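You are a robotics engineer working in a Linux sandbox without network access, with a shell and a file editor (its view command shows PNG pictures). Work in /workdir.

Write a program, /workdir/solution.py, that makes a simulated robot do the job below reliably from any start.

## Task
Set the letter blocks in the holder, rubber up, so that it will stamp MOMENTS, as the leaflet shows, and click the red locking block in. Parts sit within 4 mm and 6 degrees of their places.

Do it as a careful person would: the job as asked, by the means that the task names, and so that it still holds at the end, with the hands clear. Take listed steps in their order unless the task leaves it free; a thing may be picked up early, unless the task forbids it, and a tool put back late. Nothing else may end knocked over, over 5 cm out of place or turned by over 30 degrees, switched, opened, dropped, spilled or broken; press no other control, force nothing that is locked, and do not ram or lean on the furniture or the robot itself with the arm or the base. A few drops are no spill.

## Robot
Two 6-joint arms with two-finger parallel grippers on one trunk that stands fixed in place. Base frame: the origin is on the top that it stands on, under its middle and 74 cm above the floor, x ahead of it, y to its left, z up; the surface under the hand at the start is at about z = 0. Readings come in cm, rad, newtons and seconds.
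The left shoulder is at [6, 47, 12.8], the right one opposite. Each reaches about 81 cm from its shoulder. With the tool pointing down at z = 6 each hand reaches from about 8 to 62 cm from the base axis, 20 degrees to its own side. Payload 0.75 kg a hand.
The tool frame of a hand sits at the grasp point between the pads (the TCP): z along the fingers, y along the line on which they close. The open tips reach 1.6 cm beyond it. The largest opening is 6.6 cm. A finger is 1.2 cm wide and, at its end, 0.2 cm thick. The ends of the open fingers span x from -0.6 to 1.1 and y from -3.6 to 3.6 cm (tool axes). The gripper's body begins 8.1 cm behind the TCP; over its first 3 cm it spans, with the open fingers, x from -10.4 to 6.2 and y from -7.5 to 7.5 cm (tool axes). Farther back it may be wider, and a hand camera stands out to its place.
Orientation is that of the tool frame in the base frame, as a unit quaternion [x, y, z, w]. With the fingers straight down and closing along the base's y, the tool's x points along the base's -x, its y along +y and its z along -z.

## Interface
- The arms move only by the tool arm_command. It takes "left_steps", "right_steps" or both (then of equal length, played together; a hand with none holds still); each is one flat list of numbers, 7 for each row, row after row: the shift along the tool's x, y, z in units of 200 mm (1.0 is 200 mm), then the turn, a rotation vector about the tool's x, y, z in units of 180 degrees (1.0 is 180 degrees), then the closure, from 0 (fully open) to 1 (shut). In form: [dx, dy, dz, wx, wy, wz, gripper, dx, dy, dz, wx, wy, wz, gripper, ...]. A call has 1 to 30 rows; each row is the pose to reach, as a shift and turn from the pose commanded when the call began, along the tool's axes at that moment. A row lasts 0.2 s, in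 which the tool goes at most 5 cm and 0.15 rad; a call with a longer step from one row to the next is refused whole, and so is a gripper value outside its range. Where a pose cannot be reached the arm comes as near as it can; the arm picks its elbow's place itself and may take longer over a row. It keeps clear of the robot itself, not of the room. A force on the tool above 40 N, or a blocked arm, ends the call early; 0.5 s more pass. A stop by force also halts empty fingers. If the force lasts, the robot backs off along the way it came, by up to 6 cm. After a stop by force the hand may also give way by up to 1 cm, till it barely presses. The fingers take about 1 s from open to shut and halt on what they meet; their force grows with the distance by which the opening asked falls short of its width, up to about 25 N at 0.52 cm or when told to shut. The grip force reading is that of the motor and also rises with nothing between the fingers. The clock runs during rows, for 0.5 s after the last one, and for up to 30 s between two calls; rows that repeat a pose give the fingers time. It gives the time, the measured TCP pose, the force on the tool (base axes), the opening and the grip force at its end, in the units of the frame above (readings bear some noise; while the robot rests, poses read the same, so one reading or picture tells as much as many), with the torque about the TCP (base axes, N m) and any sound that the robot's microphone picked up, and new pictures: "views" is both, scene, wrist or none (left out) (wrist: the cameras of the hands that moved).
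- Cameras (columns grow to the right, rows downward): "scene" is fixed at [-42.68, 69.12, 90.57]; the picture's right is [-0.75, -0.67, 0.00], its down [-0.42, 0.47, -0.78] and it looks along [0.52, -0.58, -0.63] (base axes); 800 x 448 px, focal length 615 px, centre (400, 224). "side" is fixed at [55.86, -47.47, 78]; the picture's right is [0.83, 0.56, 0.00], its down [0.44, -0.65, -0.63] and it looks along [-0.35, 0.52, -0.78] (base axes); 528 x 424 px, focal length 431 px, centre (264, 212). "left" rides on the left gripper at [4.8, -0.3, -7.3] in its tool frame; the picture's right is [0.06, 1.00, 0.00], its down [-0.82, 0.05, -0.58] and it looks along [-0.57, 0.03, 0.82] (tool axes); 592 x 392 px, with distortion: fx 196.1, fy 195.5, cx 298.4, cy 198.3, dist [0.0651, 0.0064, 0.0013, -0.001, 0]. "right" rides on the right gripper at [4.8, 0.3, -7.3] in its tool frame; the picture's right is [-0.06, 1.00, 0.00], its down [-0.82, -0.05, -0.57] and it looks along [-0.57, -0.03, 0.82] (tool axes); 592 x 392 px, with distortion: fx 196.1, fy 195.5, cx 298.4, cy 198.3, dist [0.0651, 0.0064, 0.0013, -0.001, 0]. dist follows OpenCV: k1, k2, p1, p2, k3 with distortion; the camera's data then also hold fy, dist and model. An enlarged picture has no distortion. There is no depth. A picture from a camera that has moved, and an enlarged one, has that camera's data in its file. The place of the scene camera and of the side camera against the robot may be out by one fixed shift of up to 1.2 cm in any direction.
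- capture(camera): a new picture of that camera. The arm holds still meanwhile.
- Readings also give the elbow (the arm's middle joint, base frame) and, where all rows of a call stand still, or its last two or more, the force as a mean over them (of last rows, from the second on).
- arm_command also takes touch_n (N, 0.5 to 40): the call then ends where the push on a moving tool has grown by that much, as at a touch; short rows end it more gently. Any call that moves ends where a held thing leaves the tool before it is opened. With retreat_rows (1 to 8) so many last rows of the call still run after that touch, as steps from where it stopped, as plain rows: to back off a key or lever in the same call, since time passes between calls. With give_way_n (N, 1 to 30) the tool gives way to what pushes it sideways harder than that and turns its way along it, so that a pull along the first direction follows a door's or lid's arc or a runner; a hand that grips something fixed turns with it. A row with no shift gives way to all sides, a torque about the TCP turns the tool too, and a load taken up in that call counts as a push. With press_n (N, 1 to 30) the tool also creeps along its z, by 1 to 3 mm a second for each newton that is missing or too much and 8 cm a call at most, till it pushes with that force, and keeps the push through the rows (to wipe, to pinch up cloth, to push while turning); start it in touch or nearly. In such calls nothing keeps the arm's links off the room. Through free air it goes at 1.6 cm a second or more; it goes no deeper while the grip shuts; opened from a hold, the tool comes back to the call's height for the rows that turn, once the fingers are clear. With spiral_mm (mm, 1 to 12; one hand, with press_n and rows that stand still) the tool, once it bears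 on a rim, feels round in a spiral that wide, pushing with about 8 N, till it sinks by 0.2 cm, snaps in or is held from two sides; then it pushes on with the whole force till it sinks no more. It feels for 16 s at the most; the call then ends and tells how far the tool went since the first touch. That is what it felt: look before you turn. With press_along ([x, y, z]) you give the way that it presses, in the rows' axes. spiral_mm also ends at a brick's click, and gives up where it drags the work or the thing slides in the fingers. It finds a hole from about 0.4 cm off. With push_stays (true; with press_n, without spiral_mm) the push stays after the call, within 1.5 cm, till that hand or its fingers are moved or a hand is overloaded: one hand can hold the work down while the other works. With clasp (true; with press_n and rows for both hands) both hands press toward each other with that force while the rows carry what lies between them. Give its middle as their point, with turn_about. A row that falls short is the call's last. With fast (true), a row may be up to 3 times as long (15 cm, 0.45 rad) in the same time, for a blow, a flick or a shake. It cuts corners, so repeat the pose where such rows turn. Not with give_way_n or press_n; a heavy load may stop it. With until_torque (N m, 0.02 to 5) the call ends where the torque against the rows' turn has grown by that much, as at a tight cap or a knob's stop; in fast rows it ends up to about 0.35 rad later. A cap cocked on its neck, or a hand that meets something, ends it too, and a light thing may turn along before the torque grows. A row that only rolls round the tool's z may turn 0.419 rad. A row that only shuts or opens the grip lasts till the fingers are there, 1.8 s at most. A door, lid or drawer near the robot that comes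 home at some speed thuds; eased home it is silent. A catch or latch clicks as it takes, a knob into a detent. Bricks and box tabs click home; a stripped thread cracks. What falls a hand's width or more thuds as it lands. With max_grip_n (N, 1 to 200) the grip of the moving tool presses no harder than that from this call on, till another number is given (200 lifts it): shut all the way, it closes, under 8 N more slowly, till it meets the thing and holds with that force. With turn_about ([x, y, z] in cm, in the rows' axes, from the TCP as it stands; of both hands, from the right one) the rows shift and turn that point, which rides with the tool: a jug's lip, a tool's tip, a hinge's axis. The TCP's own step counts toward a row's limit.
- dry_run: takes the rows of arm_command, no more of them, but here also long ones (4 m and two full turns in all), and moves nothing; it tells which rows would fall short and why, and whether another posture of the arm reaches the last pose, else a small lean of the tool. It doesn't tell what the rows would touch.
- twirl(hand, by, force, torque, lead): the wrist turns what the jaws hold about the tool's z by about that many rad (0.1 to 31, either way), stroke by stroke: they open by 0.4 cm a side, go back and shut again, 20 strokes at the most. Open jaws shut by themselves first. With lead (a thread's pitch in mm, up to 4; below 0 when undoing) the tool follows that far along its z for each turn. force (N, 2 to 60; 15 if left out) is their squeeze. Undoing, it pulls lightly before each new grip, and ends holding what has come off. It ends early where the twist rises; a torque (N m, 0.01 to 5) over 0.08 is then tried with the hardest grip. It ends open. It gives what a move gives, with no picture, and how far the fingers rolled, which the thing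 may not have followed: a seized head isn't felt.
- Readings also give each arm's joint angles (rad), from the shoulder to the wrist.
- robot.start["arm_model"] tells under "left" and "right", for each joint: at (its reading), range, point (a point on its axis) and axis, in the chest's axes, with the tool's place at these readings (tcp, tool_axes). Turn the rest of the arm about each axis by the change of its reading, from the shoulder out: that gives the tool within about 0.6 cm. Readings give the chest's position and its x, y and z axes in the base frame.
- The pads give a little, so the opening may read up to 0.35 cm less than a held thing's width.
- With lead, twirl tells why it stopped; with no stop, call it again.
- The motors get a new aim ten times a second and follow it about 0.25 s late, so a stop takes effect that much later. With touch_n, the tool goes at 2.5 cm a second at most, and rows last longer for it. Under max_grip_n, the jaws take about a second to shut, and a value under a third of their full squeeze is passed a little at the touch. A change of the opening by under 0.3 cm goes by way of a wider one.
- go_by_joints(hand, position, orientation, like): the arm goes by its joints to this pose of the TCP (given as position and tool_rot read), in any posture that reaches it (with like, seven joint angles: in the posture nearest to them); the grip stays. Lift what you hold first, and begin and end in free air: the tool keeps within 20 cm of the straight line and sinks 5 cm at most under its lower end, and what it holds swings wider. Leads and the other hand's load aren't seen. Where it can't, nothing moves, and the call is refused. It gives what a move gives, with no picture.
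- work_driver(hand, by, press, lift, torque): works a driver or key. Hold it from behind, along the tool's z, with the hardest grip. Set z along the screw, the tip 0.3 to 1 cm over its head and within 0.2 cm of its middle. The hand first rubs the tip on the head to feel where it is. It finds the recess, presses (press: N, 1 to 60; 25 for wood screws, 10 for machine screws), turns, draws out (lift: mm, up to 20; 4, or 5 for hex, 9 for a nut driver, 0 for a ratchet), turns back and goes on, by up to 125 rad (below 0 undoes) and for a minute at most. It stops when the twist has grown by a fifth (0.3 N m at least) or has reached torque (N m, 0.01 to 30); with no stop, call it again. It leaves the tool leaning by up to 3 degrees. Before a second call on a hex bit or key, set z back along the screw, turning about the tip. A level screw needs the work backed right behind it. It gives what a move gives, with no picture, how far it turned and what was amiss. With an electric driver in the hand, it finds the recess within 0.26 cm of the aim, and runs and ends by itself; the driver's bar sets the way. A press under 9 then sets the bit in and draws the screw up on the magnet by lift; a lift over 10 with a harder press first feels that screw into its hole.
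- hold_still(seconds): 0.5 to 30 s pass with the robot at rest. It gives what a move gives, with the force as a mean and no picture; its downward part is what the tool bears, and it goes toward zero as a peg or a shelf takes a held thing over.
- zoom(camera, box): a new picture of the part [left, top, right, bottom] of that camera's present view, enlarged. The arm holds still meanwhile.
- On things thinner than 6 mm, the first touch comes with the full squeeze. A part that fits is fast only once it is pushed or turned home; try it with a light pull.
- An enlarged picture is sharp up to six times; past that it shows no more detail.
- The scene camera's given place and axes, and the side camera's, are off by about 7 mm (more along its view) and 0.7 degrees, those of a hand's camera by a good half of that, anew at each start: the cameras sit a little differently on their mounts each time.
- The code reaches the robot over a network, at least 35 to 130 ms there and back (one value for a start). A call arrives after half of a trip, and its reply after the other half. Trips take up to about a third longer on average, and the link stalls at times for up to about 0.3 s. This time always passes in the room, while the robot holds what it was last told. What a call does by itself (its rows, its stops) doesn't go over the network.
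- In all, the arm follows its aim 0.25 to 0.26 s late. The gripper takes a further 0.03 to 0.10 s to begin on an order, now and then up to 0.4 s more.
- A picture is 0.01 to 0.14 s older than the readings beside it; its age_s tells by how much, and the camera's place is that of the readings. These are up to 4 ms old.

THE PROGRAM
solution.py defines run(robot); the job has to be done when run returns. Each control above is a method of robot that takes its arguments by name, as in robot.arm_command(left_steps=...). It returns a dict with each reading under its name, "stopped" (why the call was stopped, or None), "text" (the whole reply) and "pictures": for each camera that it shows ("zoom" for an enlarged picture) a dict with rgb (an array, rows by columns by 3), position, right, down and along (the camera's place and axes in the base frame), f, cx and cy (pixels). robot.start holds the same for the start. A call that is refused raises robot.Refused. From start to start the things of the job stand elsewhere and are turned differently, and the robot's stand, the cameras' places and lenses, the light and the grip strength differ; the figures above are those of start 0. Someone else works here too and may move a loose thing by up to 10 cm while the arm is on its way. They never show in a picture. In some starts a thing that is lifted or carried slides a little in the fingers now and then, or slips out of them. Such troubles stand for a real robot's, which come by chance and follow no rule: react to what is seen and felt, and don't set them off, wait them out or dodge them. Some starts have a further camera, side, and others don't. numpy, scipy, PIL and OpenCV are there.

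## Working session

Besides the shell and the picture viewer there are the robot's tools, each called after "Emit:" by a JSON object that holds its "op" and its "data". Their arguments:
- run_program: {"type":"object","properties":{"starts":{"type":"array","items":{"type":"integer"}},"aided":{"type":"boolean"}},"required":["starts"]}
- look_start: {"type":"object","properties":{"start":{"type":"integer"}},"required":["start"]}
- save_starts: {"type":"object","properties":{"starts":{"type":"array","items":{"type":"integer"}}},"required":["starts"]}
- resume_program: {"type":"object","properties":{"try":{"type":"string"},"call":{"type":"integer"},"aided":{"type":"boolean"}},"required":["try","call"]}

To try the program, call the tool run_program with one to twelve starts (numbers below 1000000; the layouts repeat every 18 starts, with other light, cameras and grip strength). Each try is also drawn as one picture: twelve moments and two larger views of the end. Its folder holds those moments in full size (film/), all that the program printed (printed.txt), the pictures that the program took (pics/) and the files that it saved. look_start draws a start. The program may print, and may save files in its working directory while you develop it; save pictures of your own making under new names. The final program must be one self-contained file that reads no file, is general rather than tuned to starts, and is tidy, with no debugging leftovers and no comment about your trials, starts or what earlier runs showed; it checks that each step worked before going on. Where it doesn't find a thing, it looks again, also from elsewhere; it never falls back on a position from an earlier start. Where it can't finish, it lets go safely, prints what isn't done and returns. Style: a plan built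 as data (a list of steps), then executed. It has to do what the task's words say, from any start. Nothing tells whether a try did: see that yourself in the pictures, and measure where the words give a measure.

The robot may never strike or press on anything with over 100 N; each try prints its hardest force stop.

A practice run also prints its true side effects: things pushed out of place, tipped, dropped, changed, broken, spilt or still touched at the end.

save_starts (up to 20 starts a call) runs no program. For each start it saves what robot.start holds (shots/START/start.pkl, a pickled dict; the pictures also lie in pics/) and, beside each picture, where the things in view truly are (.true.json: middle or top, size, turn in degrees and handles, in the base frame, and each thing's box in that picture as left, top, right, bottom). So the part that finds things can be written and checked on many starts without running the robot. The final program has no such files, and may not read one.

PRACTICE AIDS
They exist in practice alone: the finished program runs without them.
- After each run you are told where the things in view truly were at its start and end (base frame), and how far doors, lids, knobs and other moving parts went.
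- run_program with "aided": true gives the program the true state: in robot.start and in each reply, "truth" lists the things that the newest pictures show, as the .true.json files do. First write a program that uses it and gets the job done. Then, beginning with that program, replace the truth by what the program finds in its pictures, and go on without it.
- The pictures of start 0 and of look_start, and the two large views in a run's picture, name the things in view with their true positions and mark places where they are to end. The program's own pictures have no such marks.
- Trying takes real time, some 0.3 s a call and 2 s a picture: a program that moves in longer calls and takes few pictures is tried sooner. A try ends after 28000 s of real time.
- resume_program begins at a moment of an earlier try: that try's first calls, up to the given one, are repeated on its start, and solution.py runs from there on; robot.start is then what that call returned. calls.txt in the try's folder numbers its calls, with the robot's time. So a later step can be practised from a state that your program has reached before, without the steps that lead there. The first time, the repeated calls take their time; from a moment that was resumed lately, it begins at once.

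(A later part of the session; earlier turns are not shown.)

```bash
cd /workdir; ls -la . dev runs; for f in dev/p0*.py dev/p1*.py dev/p2*.py; do echo "=== $f"; cat $f; done
```

```text
.:
total 48
drwxr-xr-x  8 agent agent 4096 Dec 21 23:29 .
drwxr-xr-x 22 root  root  4096 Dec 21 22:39 ..
drwxr-xr-x  2 agent agent 4096 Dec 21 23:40 dev
drwxr-xr-x  2 agent agent 4096 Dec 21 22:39 pics
drwxr-xr-x 11 agent agent 4096 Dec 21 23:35 runs
drwxr-xr-x 20 agent agent 4096 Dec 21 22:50 shots
-rw-r--r--  1 agent agent 9433 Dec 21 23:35 solution.py
drwxr-xr-x  3 agent agent 4096 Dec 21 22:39 start0
drwxr-xr-x  2 agent agent 4096 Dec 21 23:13 v

dev:
total 45240
drwxr-xr-x 2 agent agent     4096 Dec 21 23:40 .
drwxr-xr-x 8 agent agent     4096 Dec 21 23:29 ..
-rw-r--r-- 1 agent agent      330 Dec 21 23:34 common.py
-rw-r--r-- 1 agent agent     1213 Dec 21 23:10 e1.py
-rw-r--r-- 1 agent agent     1515 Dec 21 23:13 e2.py
-rw-r--r-- 1 agent agent     2289 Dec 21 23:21 e3.py
-rw-r--r-- 1 agent agent     2853 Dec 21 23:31 e4.py
-rw-r--r-- 1 agent agent     1856 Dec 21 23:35 e5.py
-rw-r--r-- 1 agent agent 46229301 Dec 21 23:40 geom.pkl
-rw-r--r-- 1 agent agent      352 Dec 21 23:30 p00_head.py
-rw-r--r-- 1 agent agent     2030 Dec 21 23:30 p10_geom.py
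-rw-r--r-- 1 agent agent     2798 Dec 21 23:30 p20_kin.py
-rw-r--r-- 1 agent agent     1415 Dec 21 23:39 p25_colour.py
-rw-r--r-- 1 agent agent     8513 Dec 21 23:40 p30_picture.py
-rw-r--r-- 1 agent agent     2089 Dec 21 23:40 p40_holder.py
-rw-r--r-- 1 agent agent      806 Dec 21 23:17 sheet.py
-rw-r--r-- 1 agent agent     1743 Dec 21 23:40 t_err.py
-rw-r--r-- 1 agent agent     2804 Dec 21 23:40 t_geom.py
-rw-r--r-- 1 agent agent      521 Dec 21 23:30 t_kin.py
-rw-r--r-- 1 agent agent      943 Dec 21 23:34 t_lag.py
-rw-r--r-- 1 agent agent     2397 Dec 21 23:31 xl.py
-rw-r--r-- 1 agent agent     2396 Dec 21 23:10 xlib.py

runs:
total 44
drwxr-xr-x 11 agent agent 4096 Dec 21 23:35 .
drwxr-xr-x  8 agent agent 4096 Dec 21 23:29 ..
drwxr-xr-x  4 agent agent 4096 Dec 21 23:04 002_start0
drwxr-xr-x  4 agent agent 4096 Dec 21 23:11 003_start0
drwxr-xr-x  4 agent agent 4096 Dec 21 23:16 004_start0
drwxr-xr-x  4 agent agent 4096 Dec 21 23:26 005_start0
drwxr-xr-x  4 agent agent 4096 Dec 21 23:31 006_start0
drwxr-xr-x  4 agent agent 4096 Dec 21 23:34 006_start10
drwxr-xr-x  4 agent agent 4096 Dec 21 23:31 006_start13
drwxr-xr-x  4 agent agent 4096 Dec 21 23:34 006_start3
drwxr-xr-x  4 agent agent 4096 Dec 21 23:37 007_start10
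=== dev/p00_head.py
"""Set the letter blocks of the title stamp in their holder and click the red locking block in.

Lengths are in cm and angles in rad. A pose is a 4 x 4 matrix in the base frame unless named otherwise.
"""
import itertools
import math
from dataclasses import dataclass, field

import cv2
import numpy as np
from scipy.spatial.transform import Rotation

=== dev/p10_geom.py

# ---------------------------------------------------------------- poses

X, Y, Z = np.eye(3)
DEG = math.pi / 180


def turn(vector):
    """Rotation matrix of a rotation vector."""
    return cv2.Rodrigues(np.asarray(vector, float))[0]


def turn_vector(rotation):
    return Rotation.from_matrix(rotation).as_rotvec()


def make_pose(rotation=np.eye(3), position=(0, 0, 0)):
    pose = np.eye(4)
    pose[:3, :3], pose[:3, 3] = rotation, position
    return pose


def invert(pose):
    return make_pose(pose[:3, :3].T, -pose[:3, :3].T @ pose[:3, 3])


def apply(pose, points):
    return np.asarray(points, float) @ pose[:3, :3].T + pose[:3, 3]


def shifted(pose, offset):
    return make_pose(pose[:3, :3], pose[:3, 3] + offset)


def nudged(pose, step):
    """The pose shifted by step[:3] and turned about its own origin by step[3:], both in base axes."""
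    return make_pose(turn(step[3:]) @ pose[:3, :3], pose[:3, 3] + step[:3])


def difference(pose, origin):
    """The step by which nudged() takes origin to pose."""
    return np.r_[pose[:3, 3] - origin[:3, 3], turn_vector(pose[:3, :3] @ origin[:3, :3].T)]


def unit(vectors):
    return vectors / np.maximum(np.linalg.norm(vectors, axis=-1, keepdims=True), 1e-12)


def length(vector):
    return float(np.linalg.norm(vector))


def wrap(angle):
    return (angle + math.pi) % (2 * math.pi) - math.pi


def box_distance(points, pose, half):
    """Signed distance of points from a box."""
    beyond = np.abs((points - pose[:3, 3]) @ pose[:3, :3]) - half
    return np.linalg.norm(np.maximum(beyond, 0), axis=-1) + np.minimum(beyond.max(axis=-1), 0)


def box_hides(eye, points, pose, half):
    """Which of the points the box hides from the eye."""
    start = (eye - pose[:3, 3]) @ pose[:3, :3]
    ray = (points - eye) @ pose[:3, :3] + 1e-9
    first, second = (-half - start) / ray, (half - start) / ray
    enter, leave = np.minimum(first, second).max(axis=-1), np.maximum(first, second).min(axis=-1)
    return (enter < leave) & (enter < 1) & (leave > 0)

=== dev/p20_kin.py

# ---------------------------------------------------------------- arm geometry

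class Linkage:
    """Kinematics of one arm: yaw, shoulder, elbow and a roll-pitch-roll wrist."""

    def __init__(self, model, chest):
        used = [0, 1, 3, 4, 5, 6]
        points = np.array(model["point"])
        self.limits = np.array(model["range"])[used]
        self.sign = np.sign(model["axis"][0][2])
        self.shoulder = points[1] + chest
        upper = points[3] - points[1]
        self.upper = length(upper)
        self.crank = math.acos(upper[2] / self.upper) * np.sign(upper[:2] @ self.heading(model["at"][0])[:2]) - model["at"][1]
        self.fore = length(points[5] - points[3])
        self.hand = length(np.array(model["tcp"]) - points[5])

    def heading(self, yaw):
        return np.array([math.cos(yaw), self.sign * math.sin(yaw), 0])

    def chain(self, joints):
        """Elbow, wrist and tool pose at these joint angles."""
        yaw, lift, bend, roll, pitch, spin = joints
        ahead = self.heading(yaw)
        elbow = self.shoulder + self.upper * (math.sin(lift + self.crank) * ahead + math.cos(lift + self.crank) * Z)
        forearm = turn(self.sign * yaw * Z) @ turn((lift + bend) * Y)
        wrist = elbow + self.fore * forearm[:, 2]
        tool = forearm @ turn(self.sign * roll * Z) @ turn(pitch * Y) @ turn(self.sign * spin * Z)
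        return elbow, wrist, make_pose(tool, wrist + self.hand * tool[:, 2])

    def forward(self, joints):
        return self.chain(joints)[2]

    def solve(self, pose, spare=0.0):
        """Elbow-up joint angles for a tool pose, or None; spare (0 to 1) asks for room around the pose."""
        reach = pose[:3, 3] - self.hand * pose[:3, 2] - self.shoulder
        span = length(reach)
        if not 15 < span < self.upper + self.fore - 0.4 - 1.2 * spare:
            return None
        yaw = self.sign * math.atan2(reach[1], reach[0])
        rise = math.acos((self.upper ** 2 + span ** 2 - self.fore ** 2) / (2 * self.upper * span))
        inner = math.acos((self.upper ** 2 + self.fore ** 2 - span ** 2) / (2 * self.upper * self.fore))
        lift = math.acos(reach[2] / span) - rise - self.crank
        bend = math.pi - inner + self.crank
        wrist = (turn(self.sign * yaw * Z) @ turn((lift + bend) * Y)).T @ pose[:3, :3]
        pitch = math.acos(np.clip(wrist[2, 2], -1, 1))
        roll = self.sign * math.atan2(wrist[1, 2], wrist[0, 2])
        spin = self.sign * math.atan2(wrist[2, 1], -wrist[2, 0])
        joints = np.array([yaw, lift, bend, roll, pitch, spin])
        margin = 0.02 + 0.13 * spare
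        inside = np.all(joints > self.limits[:, 0] + margin) and np.all(joints < self.limits[:, 1] - margin)
        return joints if inside and pitch > 0.25 + 0.15 * spare and abs(roll) < 1.9 else None

=== dev/p25_colour.py

# ---------------------------------------------------------------- colours

# Tint of each lit surface under white light: log(red / green), log(blue / green).
TINTS = {"M": (0.42, 0.20), "O": (0.10, -0.64), "E": (-0.43, -0.40), "N": (-0.36, 0.31), "T": (0.35, -0.41),
         "A": (0.21, 0.43), "red": (1.05, -0.03), "holder": (0.32, -0.20), "board": (-0.24, 0.29)}


def tint(rgb):
    logs = np.log(rgb + 8)
    return logs[..., ::2] - logs[..., 1:2]


def likeness(name, rgb):
    """How much each colour looks like the named surface, from 0 to 1, whatever the shade."""
    shade = tint(rgb)
    if name not in TINTS:
        return np.exp(-np.sum(shade ** 2, axis=-1) / 0.16 ** 2) * np.clip((rgb.max(axis=-1) - 40) / 25, 0, 1)
    wanted = np.array(TINTS[name], np.float32)
    depth = shade @ wanted / (wanted @ wanted)
    aside = np.linalg.norm(shade - depth[..., None] * wanted, axis=-1)
    return np.exp(-(aside / (0.05 + 0.2 * length(wanted) * np.clip(depth, 0, 2))) ** 2) * np.clip((depth - 0.25) / 0.25, 0, 1)


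def edge_likeness(name, inner, outer):
    """How well the colours on the two sides of an edge suit what the model has on its inner side."""
    if name == "any":
        return np.ones(inner.shape[:-1])
    if name == "dark":
        return np.clip((outer.max(axis=-1) - inner.max(axis=-1)) / 8, 0, 1)
    return 0.15 + 0.85 * likeness(name, inner) * (1 - 0.4 * likeness(name, outer))
```

```bash
cd /workdir; for f in dev/p3*.py dev/p4*.py dev/common.py dev/sheet.py dev/xlib.py dev/xl.py; do echo "=== $f"; cat $f; done
```

```text
=== dev/p30_picture.py

# ---------------------------------------------------------------- pictures and edge fitting

class Picture:
    """A picture with its lens and the pose of its camera."""

    def __init__(self, data, balance=(1, 1, 1)):
        self.rgb = data["rgb"].astype(np.float32) * np.float32(balance)
        self.height, self.width = self.rgb.shape[:2]
        axes = np.column_stack([data["right"], data["down"], data["along"]])
        self.pose = self.given = make_pose(Rotation.from_matrix(axes).as_matrix(), data["position"])
        self.focal = np.array([data["f"], data.get("fy", data["f"])])
        self.centre = np.array([data["cx"], data["cy"]]) - 0.5
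        self.lens = np.array(data["dist"], float) if data.get("dist") is not None else np.zeros(5)
        self.screens = []

    @property
    def eye(self):
        return self.pose[:3, 3]

    def project(self, points):
        local = (points - self.eye) @ self.pose[:3, :3]
        plane = np.clip(local[..., :2] / np.maximum(local[..., 2:], 1e-3), -4, 4)
        if self.lens.any():
            k1, k2, p1, p2, _ = self.lens
            x, y = plane[..., 0], plane[..., 1]
            r2 = x * x + y * y
            gain = 1 + k1 * r2 + k2 * r2 * r2
            plane = np.stack([x * gain + 2 * p1 * x * y + p2 * (r2 + 2 * x * x),
                              y * gain + p1 * (r2 + 2 * y * y) + 2 * p2 * x * y], axis=-1)
        return plane * self.focal + self.centre

    def sees(self, points, border=3):
        """Which points lie in the frame and behind none of the screens (fingers, blocks)."""
        pixels = self.project(points)
        seen = ((points - self.eye) @ self.pose[:3, 2] > 1) & (pixels > border).all(axis=-1)
        seen &= (pixels[..., 0] < self.width - 1 - border) & (pixels[..., 1] < self.height - 1 - border)
        for screen in self.screens:
            seen &= ~screen(self.eye, points)
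        return seen

    def sample(self, pixels, image=None):
        flat = np.float32(pixels).reshape(-1, 2)
        padded = np.resize(flat, (-(-max(len(flat), 1) // 512), 512, 2))
        values = cv2.remap(self.rgb if image is None else image, padded, None, cv2.INTER_LINEAR,
                           borderMode=cv2.BORDER_REPLICATE)
        return values.reshape(-1, 3)[:len(flat)].reshape(pixels.shape[:-1] + (3,))

    def scale(self, point):
        """Pixels to the cm at a point."""
        return self.focal[0] / max((point - self.eye) @ self.pose[:3, 2], 1.0)


@dataclass
class Edges:
    """Points on the edges of a model, with each edge's direction, its outer side and what lies on its inner side."""
    points: np.ndarray
    along: np.ndarray
    outward: np.ndarray
    inside: np.ndarray

    @staticmethod
    def line(start, end, outward, inside, spacing):
        start, end = np.asarray(start, float), np.asarray(end, float)
        count = max(2, round(length(end - start) / spacing))
        points = start + np.outer((np.arange(count) + 0.5) / count, end - start)
        return Edges(points, np.tile(unit(end - start), (count, 1)), np.tile(np.asarray(outward, float), (count, 1)),
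                     np.full(count, inside, dtype=object))

    @staticmethod
    def join(parts):
        return Edges(*(np.concatenate([getattr(part, name) for part in parts])
                       for name in ("points", "along", "outward", "inside")))

    def where(self, keep):
        return Edges(self.points[keep], self.along[keep], self.outward[keep], self.inside[keep])


@dataclass
class Fit:
    pose: np.ndarray
    support: float = 0.0
    count: int = 0
    information: np.ndarray = field(default_factory=lambda: np.zeros((6, 6)))


def edge_candidates(picture, pixels, normals, inside, reach):
    """The best few edges across each point: their offsets in pixels, and how well each suits the model."""
    step = max(0.7, reach / 28)
    offsets = np.arange(-math.ceil(reach / step) - 4, math.ceil(reach / step) + 5) * step
    line = pixels[:, None] + offsets[:, None] * normals[:, None]
    beside = normals[:, None, ::-1] * (-1.3, 1.3)
    colours = (picture.sample(line - beside) + picture.sample(line) + picture.sample(line + beside)) / 3
    smooth = (colours[:, :-2] + 2 * colours[:, 1:-1] + colours[:, 2:]) / 4
    change = (smooth[:, 2:] - smooth[:, :-2]) / (smooth.mean(axis=(1, 2))[:, None, None] + 30)
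    strength = np.linalg.norm(change, axis=2) + np.linalg.norm(change - change.mean(axis=2, keepdims=True), axis=2)
    left, middle, right = strength[:, :-2], strength[:, 1:-1], strength[:, 2:]
    weight = np.where((middle >= left) & (middle > right), middle ** 2 / (middle ** 2 + 0.09 ** 2), 0)
    for name in set(inside):
        rows = inside == name
        weight[rows] *= edge_likeness(name, smooth[rows, :-4], smooth[rows, 4:])
    place = offsets[3:-3] + step * 0.5 * (left - right) / np.minimum(left - 2 * middle + right, -1e-6)
    best = np.argsort(-weight, axis=1)[:, :4]
    return np.take_along_axis(place, best, 1), np.take_along_axis(weight, best, 1)


def edge_slopes(picture, model, pose):
    """A model's visible edge points: pixels, outward normals, what is inside, and how the pose moves them."""
    edges = model(apply(invert(pose), picture.eye), picture.scale(pose[:3, 3]))
    edges = edges.where(picture.sees(apply(pose, edges.points)))
    hops = np.linalg.norm(np.diff(picture.project(apply(pose, edges.points)), axis=0), axis=1)
    edges = edges.where(np.flatnonzero(np.diff(np.r_[-3, 0, np.cumsum(hops)] // 2.5)[:len(edges.points)]))
    points = apply(pose, edges.points)
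    pixels = picture.project(points)
    lens = np.stack([picture.project(points + 0.01 * axis) - pixels for axis in np.eye(3)], axis=2) / 0.01
    normals = unit(np.einsum("nij,nj->ni", lens, edges.along @ pose[:3, :3].T))[:, ::-1] * (-1, 1)
    slope = np.einsum("ni,nij->nj", normals, lens)
    facing = np.where(np.sum(slope * (edges.outward @ pose[:3, :3].T), axis=1) < 0, -1, 1)[:, None]
    slope = slope * facing
    return pixels, normals * facing, edges.inside, np.hstack([slope, np.cross(points - pose[:3, 3], slope)])


def fit_edges(picture, model, pose, spread):
    """Fit a model's pose to a picture. spread is the first guess's standard deviation (6 values) or covariance."""
    covariance = np.diag(np.square(spread)) if np.ndim(spread) == 1 else spread
    root, prior = np.linalg.cholesky(covariance), np.linalg.inv(covariance)
    guess, information = pose, None
    for stage in ("search", "scan", "polish"):
        pixels, normals, inside, jacobian = edge_slopes(picture, model, pose)
        if len(pixels) < 12:
            return Fit(guess)
        doubt = math.sqrt(np.mean(np.sum((jacobian @ root) ** 2, axis=1)))
        offsets, weights = edge_candidates(picture, pixels, normals, inside, 5 if stage == "polish" else min(2.5 * doubt + 4, 90))
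        drawn, share = difference(pose, guess), min(1.0, 30 / len(pixels))
        if stage == "search":
            width = max(0.3 * doubt, 1.5)
            trials = np.random.default_rng(0).normal(size=(1500 if doubt > 3 else 50, 6)) @ root.T
        else:
            width = 1.5
            weakest = root @ np.linalg.eigh(root.T @ information @ root)[1]
            ways = np.vstack([weakest[:, :2].T, pose[:3, :3].T @ np.eye(3, 6) * np.sqrt(np.diag(covariance)[:3].max())])
            trials = np.linspace(-3, 3, 121 if stage == "scan" else 0)[:, None, None] * ways
        trials = np.vstack([np.zeros(6), trials.reshape(-1, 6)])
        some = slice(None, None, len(pixels) // 150 + 1 if stage == "search" else 1)
        gaps = (np.float32(offsets[some]) - np.float32(trials @ jacobian[some].T)[:, :, None]) / np.float32(width)
        merit = (np.float32(weights[some]) / (1 + gaps ** 2)).max(axis=2).mean(axis=1)
        step = trials[np.argmax(merit - 0.002 * np.einsum("ni,ij,nj->n", trials + drawn, prior, trials + drawn))]
        for width in np.geomspace(width, 0.7, 14):
            gaps = offsets - (jacobian @ step)[:, None]
            pull = weights * np.exp(-0.5 * (gaps / (1.5 * width)) ** 2)
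            pull *= share / width ** 2 / (pull.sum(axis=1, keepdims=True) + 0.15)
            information = (jacobian.T * pull.sum(axis=1)) @ jacobian
            step = step + np.linalg.solve(information + prior, jacobian.T @ (pull * gaps).sum(axis=1) - prior @ (drawn + step))
        pose = nudged(pose, step)
    gaps = offsets - (jacobian @ step)[:, None]
    return Fit(pose, float((weights * np.exp(-0.5 * (gaps / 1.2) ** 2)).max(axis=1).mean()), len(pixels), information)

=== dev/p40_holder.py

# ---------------------------------------------------------------- the holder and its board

# The holder's frame lies on the table under its middle: x runs to the end of the first letter, y to the leaflet.
HOLDER = np.array([11.4, 2.75])
CHANNEL = np.array([10.2, 1.55])
RIM, FLOOR, BOARD_TOP = 2.9, 1.8, 0.6
BOARD_MIDDLE, BOARD = np.array([0.0, 4.5]), np.array([32.0, 13.5])


def rectangle_sides(middle, half, trim):
    """For each side of a level rectangle: its two ends, less trim, and its outward normal."""
    for axis, sign in itertools.product((0, 1), (-1, 1)):
        normal, along = sign * np.eye(3)[axis], np.eye(3)[1 - axis] * (half[1 - axis] - trim[1 - axis])
        centre = np.r_[middle, 0] + normal * half[axis]
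        yield centre - along, centre + along, normal


def holder_edges(eye, scale):
    lines = []
    for start, end, normal in rectangle_sides((0, 0), HOLDER, (0.3, 0.3)):
        spacing = 0.15 if normal[0] else 0.3
        facing = (eye - start) @ normal
        if facing > 0.8:
            lines.append(Edges.line(start + RIM * Z, end + RIM * Z, Z, "dark", spacing))
        elif facing < 0:
            lines.append(Edges.line(start + RIM * Z, end + RIM * Z, normal, "holder", spacing))
    for start, end, normal in rectangle_sides((0, 0), CHANNEL, (0.2, 0.2)):
        spacing = 0.15 if normal[0] else 0.3
        if (start - eye) @ normal > 0.6:
            lines.append(Edges.line(start + RIM * Z, end + RIM * Z, normal, "dark", spacing))
            if normal[0]:
                lines.append(Edges.line(start + FLOOR * Z, end + FLOOR * Z, -normal, "dark", spacing))
        else:
            lines.append(Edges.line(start + RIM * Z, end + RIM * Z, -normal, "any", spacing))
    return Edges.join(lines)


def board_edges(eye, scale):
    return Edges.join([Edges.line(start + BOARD_TOP * Z, end + BOARD_TOP * Z, normal, "board", 0.6)
                       for start, end, normal in rectangle_sides(BOARD_MIDDLE, BOARD, (0.5, 0.5))])


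def bench_edges(eye, scale):
    return Edges.join([holder_edges(eye, scale), board_edges(eye, scale)])

=== dev/common.py
import pickle,numpy as np,glob,os,sys
np.set_printoptions(linewidth=200,suppress=True,precision=3)
def src(*names): return ''.join(open(f'/workdir/dev/{n}.py').read() for n in names)
def parts(upto='p99'): return ''.join(open(f).read() for f in sorted(glob.glob('/workdir/dev/p[0-9][0-9]_*.py')) if os.path.basename(f)[:3]<=upto)
=== dev/sheet.py
import sys,pickle,numpy as np,cv2
def sheet(ims,path,cols=3,size=(592,392),labels=None):
    z=[cv2.resize(np.ascontiguousarray(p),size,interpolation=cv2.INTER_AREA) for p in ims]
    if labels:
        for a,l in zip(z,labels): cv2.putText(a,str(l),(4,16),0,0.55,(255,255,0),1,cv2.LINE_AA)
    while len(z)%cols: z.append(np.zeros_like(z[0]))
    cv2.imwrite(path,np.vstack([np.hstack(z[i:i+cols]) for i in range(0,len(z),cols)])[...,::-1])
if __name__=='__main__':
    L=pickle.load(open(sys.argv[1]+'/log.pkl','rb'))
    P=[(i,e['tag'],p['rgb']) for i,e in enumerate(L) if i for p in e['r']['pictures'].values()]
    print([(k,a,b) for k,(a,b,_) in enumerate(P)])
    sel=[int(a) for a in sys.argv[2:]] or range(len(P))
    sheet([P[k][2] for k in sel],'v/a.png',labels=[f'{k} {P[k][1]}' for k in sel])
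=== dev/xlib.py
import numpy as np, pickle, time
from scipy.spatial.transform import Rotation as Ro
D=np.diag([-1.,1,-1])
def Rz(a): return Ro.from_euler('z',a,degrees=True).as_matrix()
def Ry(a): return Ro.from_euler('y',a,degrees=True).as_matrix()
def Rx(a): return Ro.from_euler('x',a,degrees=True).as_matrix()
class X:
    def __init__(s,robot):
        s.robot=robot; st=robot.start; s.log=[]; s.last=st
        s.cmd={h:(np.array(st[h+'_position'],float),Ro.from_quat(st[h+'_tool_rot']).as_matrix()) for h in('left','right')}
        s.g={'left':0,'right':0}; s.rec('start',st)
    def rec(s,tag,r,**k):
        s.log.append(dict(tag=tag,r=r,cmd={h:(a.copy(),b.copy()) for h,(a,b) in s.cmd.items()},**k))
    def save(s):
        pickle.dump(s.log,open('log.pkl','wb'))
    def pose(s,h): return np.array(s.last[h+'_position']),Ro.from_quat(s.last[h+'_tool_rot']).as_matrix()
    def rows(s,h,p,R,g,step=3,hold=0):
        p0,R0=s.cmd[h]
        d=R0.T@(np.array(p)-p0); w=Ro.from_matrix(R0.T@R).as_rotvec()
        n=int(max(np.linalg.norm(d)/step,np.linalg.norm(w)/0.14))+1
        rows=[]
        for i in list(range(1,n+1))+[n]*hold: rows+=list(d*i/n/20)+list(w*i/n/np.pi)+[g]
        return [float(v) for v in rows]
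    def mv(s,h,p=None,R=None,g=None,step=3,hold=0,tag='mv',show=True,**k):
        if p is None: p=s.cmd[h][0]
        if R is None: R=s.cmd[h][1]
        if g is not None: s.g[h]=g
        r=s.robot.arm_command(**{h+'_steps':s.rows(h,p,R,s.g[h],step,hold)},**k)
        s.last=r
        s.cmd[h]=(np.array(p,float),R)
        q,Q=s.pose(h)
        if show: print(tag,h,'t',r['time_s'],'cmd',np.round(p,2),'err',np.round(q-p,2),'rot',np.round(np.degrees(Ro.from_matrix(Q@R.T).as_rotvec()),2),'F',r[h+'_wrist_force'],'gap',r[h+'_finger_gap'],r[h+'_finger_force'],'stop',r['stopped'])
        extra=[l for l in r['text'].split('\n') if not l.startswith(('time_s','left_','right_','chest','left joints','right joints'))]
        if extra: print('    >>',extra)
        if r['stopped']: s.cmd[h]=(q,Q)
        s.rec(tag,r,hand=h); return r
    def cap(s,h,tag='cap'):
        r=s.robot.capture(camera=h); s.rec(tag,r,hand=h,read=s.last); return r
    def zoom(s,h,box,tag='zoom'):
        r=s.robot.zoom(camera=h,box=[int(v) for v in box]); s.rec(tag,r,hand=h,read=s.last,box=box); return r
    def still(s,t):
        r=s.robot.hold_still(seconds=t); s.last=r; s.rec('still',r); return r
=== dev/xl.py
import numpy as np, pickle, time
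from scipy.spatial.transform import Rotation as Ro
D=np.diag([-1.,1,-1])
def Rz(a): return Ro.from_euler('z',a,degrees=True).as_matrix()
def Ry(a): return Ro.from_euler('y',a,degrees=True).as_matrix()
def Rx(a): return Ro.from_euler('x',a,degrees=True).as_matrix()
class X_:
    def __init__(s,robot):
        s.robot=robot; st=robot.start; s.log=[]; s.last=st
        s.cmd={h:(np.array(st[h+'_position'],float),Ro.from_quat(st[h+'_tool_rot']).as_matrix()) for h in('left','right')}
        s.g={'left':0,'right':0}; s.rec('start',st)
    def rec(s,tag,r,**k):
        s.log.append(dict(tag=tag,r=r,cmd={h:(a.copy(),b.copy()) for h,(a,b) in s.cmd.items()},**k))
    def save(s):
        pickle.dump(s.log,open('log.pkl','wb'))
    def pose(s,h): return np.array(s.last[h+'_position']),Ro.from_quat(s.last[h+'_tool_rot']).as_matrix()
    def rows(s,h,p,R,g,step=3,hold=0):
        p0,R0=s.cmd[h]
        d=R0.T@(np.array(p)-p0); w=Ro.from_matrix(R0.T@R).as_rotvec()
        n=int(max(np.linalg.norm(d)/step,np.linalg.norm(w)/0.14))+1
        rows=[]
        for i in list(range(1,n+1))+[n]*hold: rows+=list(d*i/n/20)+list(w*i/n/np.pi)+[g]
        return [float(v) for v in rows]
    def mv(s,h,p=None,R=None,g=None,step=3,hold=0,tag='mv',show=True,**k):
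        if p is None: p=s.cmd[h][0]
        if R is None: R=s.cmd[h][1]
        if g is not None: s.g[h]=g
        r=s.robot.arm_command(**{h+'_steps':s.rows(h,p,R,s.g[h],step,hold)},**k)
        s.last=r
        s.cmd[h]=(np.array(p,float),R)
        q,Q=s.pose(h)
        if show: print(tag,h,'t',r['time_s'],'cmd',np.round(p,2),'err',np.round(q-p,2),'rot',np.round(np.degrees(Ro.from_matrix(Q@R.T).as_rotvec()),2),'F',r[h+'_wrist_force'],'gap',r[h+'_finger_gap'],r[h+'_finger_force'],'stop',r['stopped'])
        extra=[l for l in r['text'].split('\n') if not l.startswith(('time_s','left_','right_','chest','left joints','right joints'))]
        if extra: print('    >>',extra)
        if r['stopped']: s.cmd[h]=(q,Q)
        s.rec(tag,r,hand=h); return r
    def cap(s,h,tag='cap'):
        r=s.robot.capture(camera=h); s.rec(tag,r,hand=h,read=s.last); return r
    def zoom(s,h,box,tag='zoom'):
        r=s.robot.zoom(camera=h,box=[int(v) for v in box]); s.rec(tag,r,hand=h,read=s.last,box=box); return r
    def still(s,t):
        r=s.robot.hold_still(seconds=t); s.last=r; s.rec('still',r); return r
```

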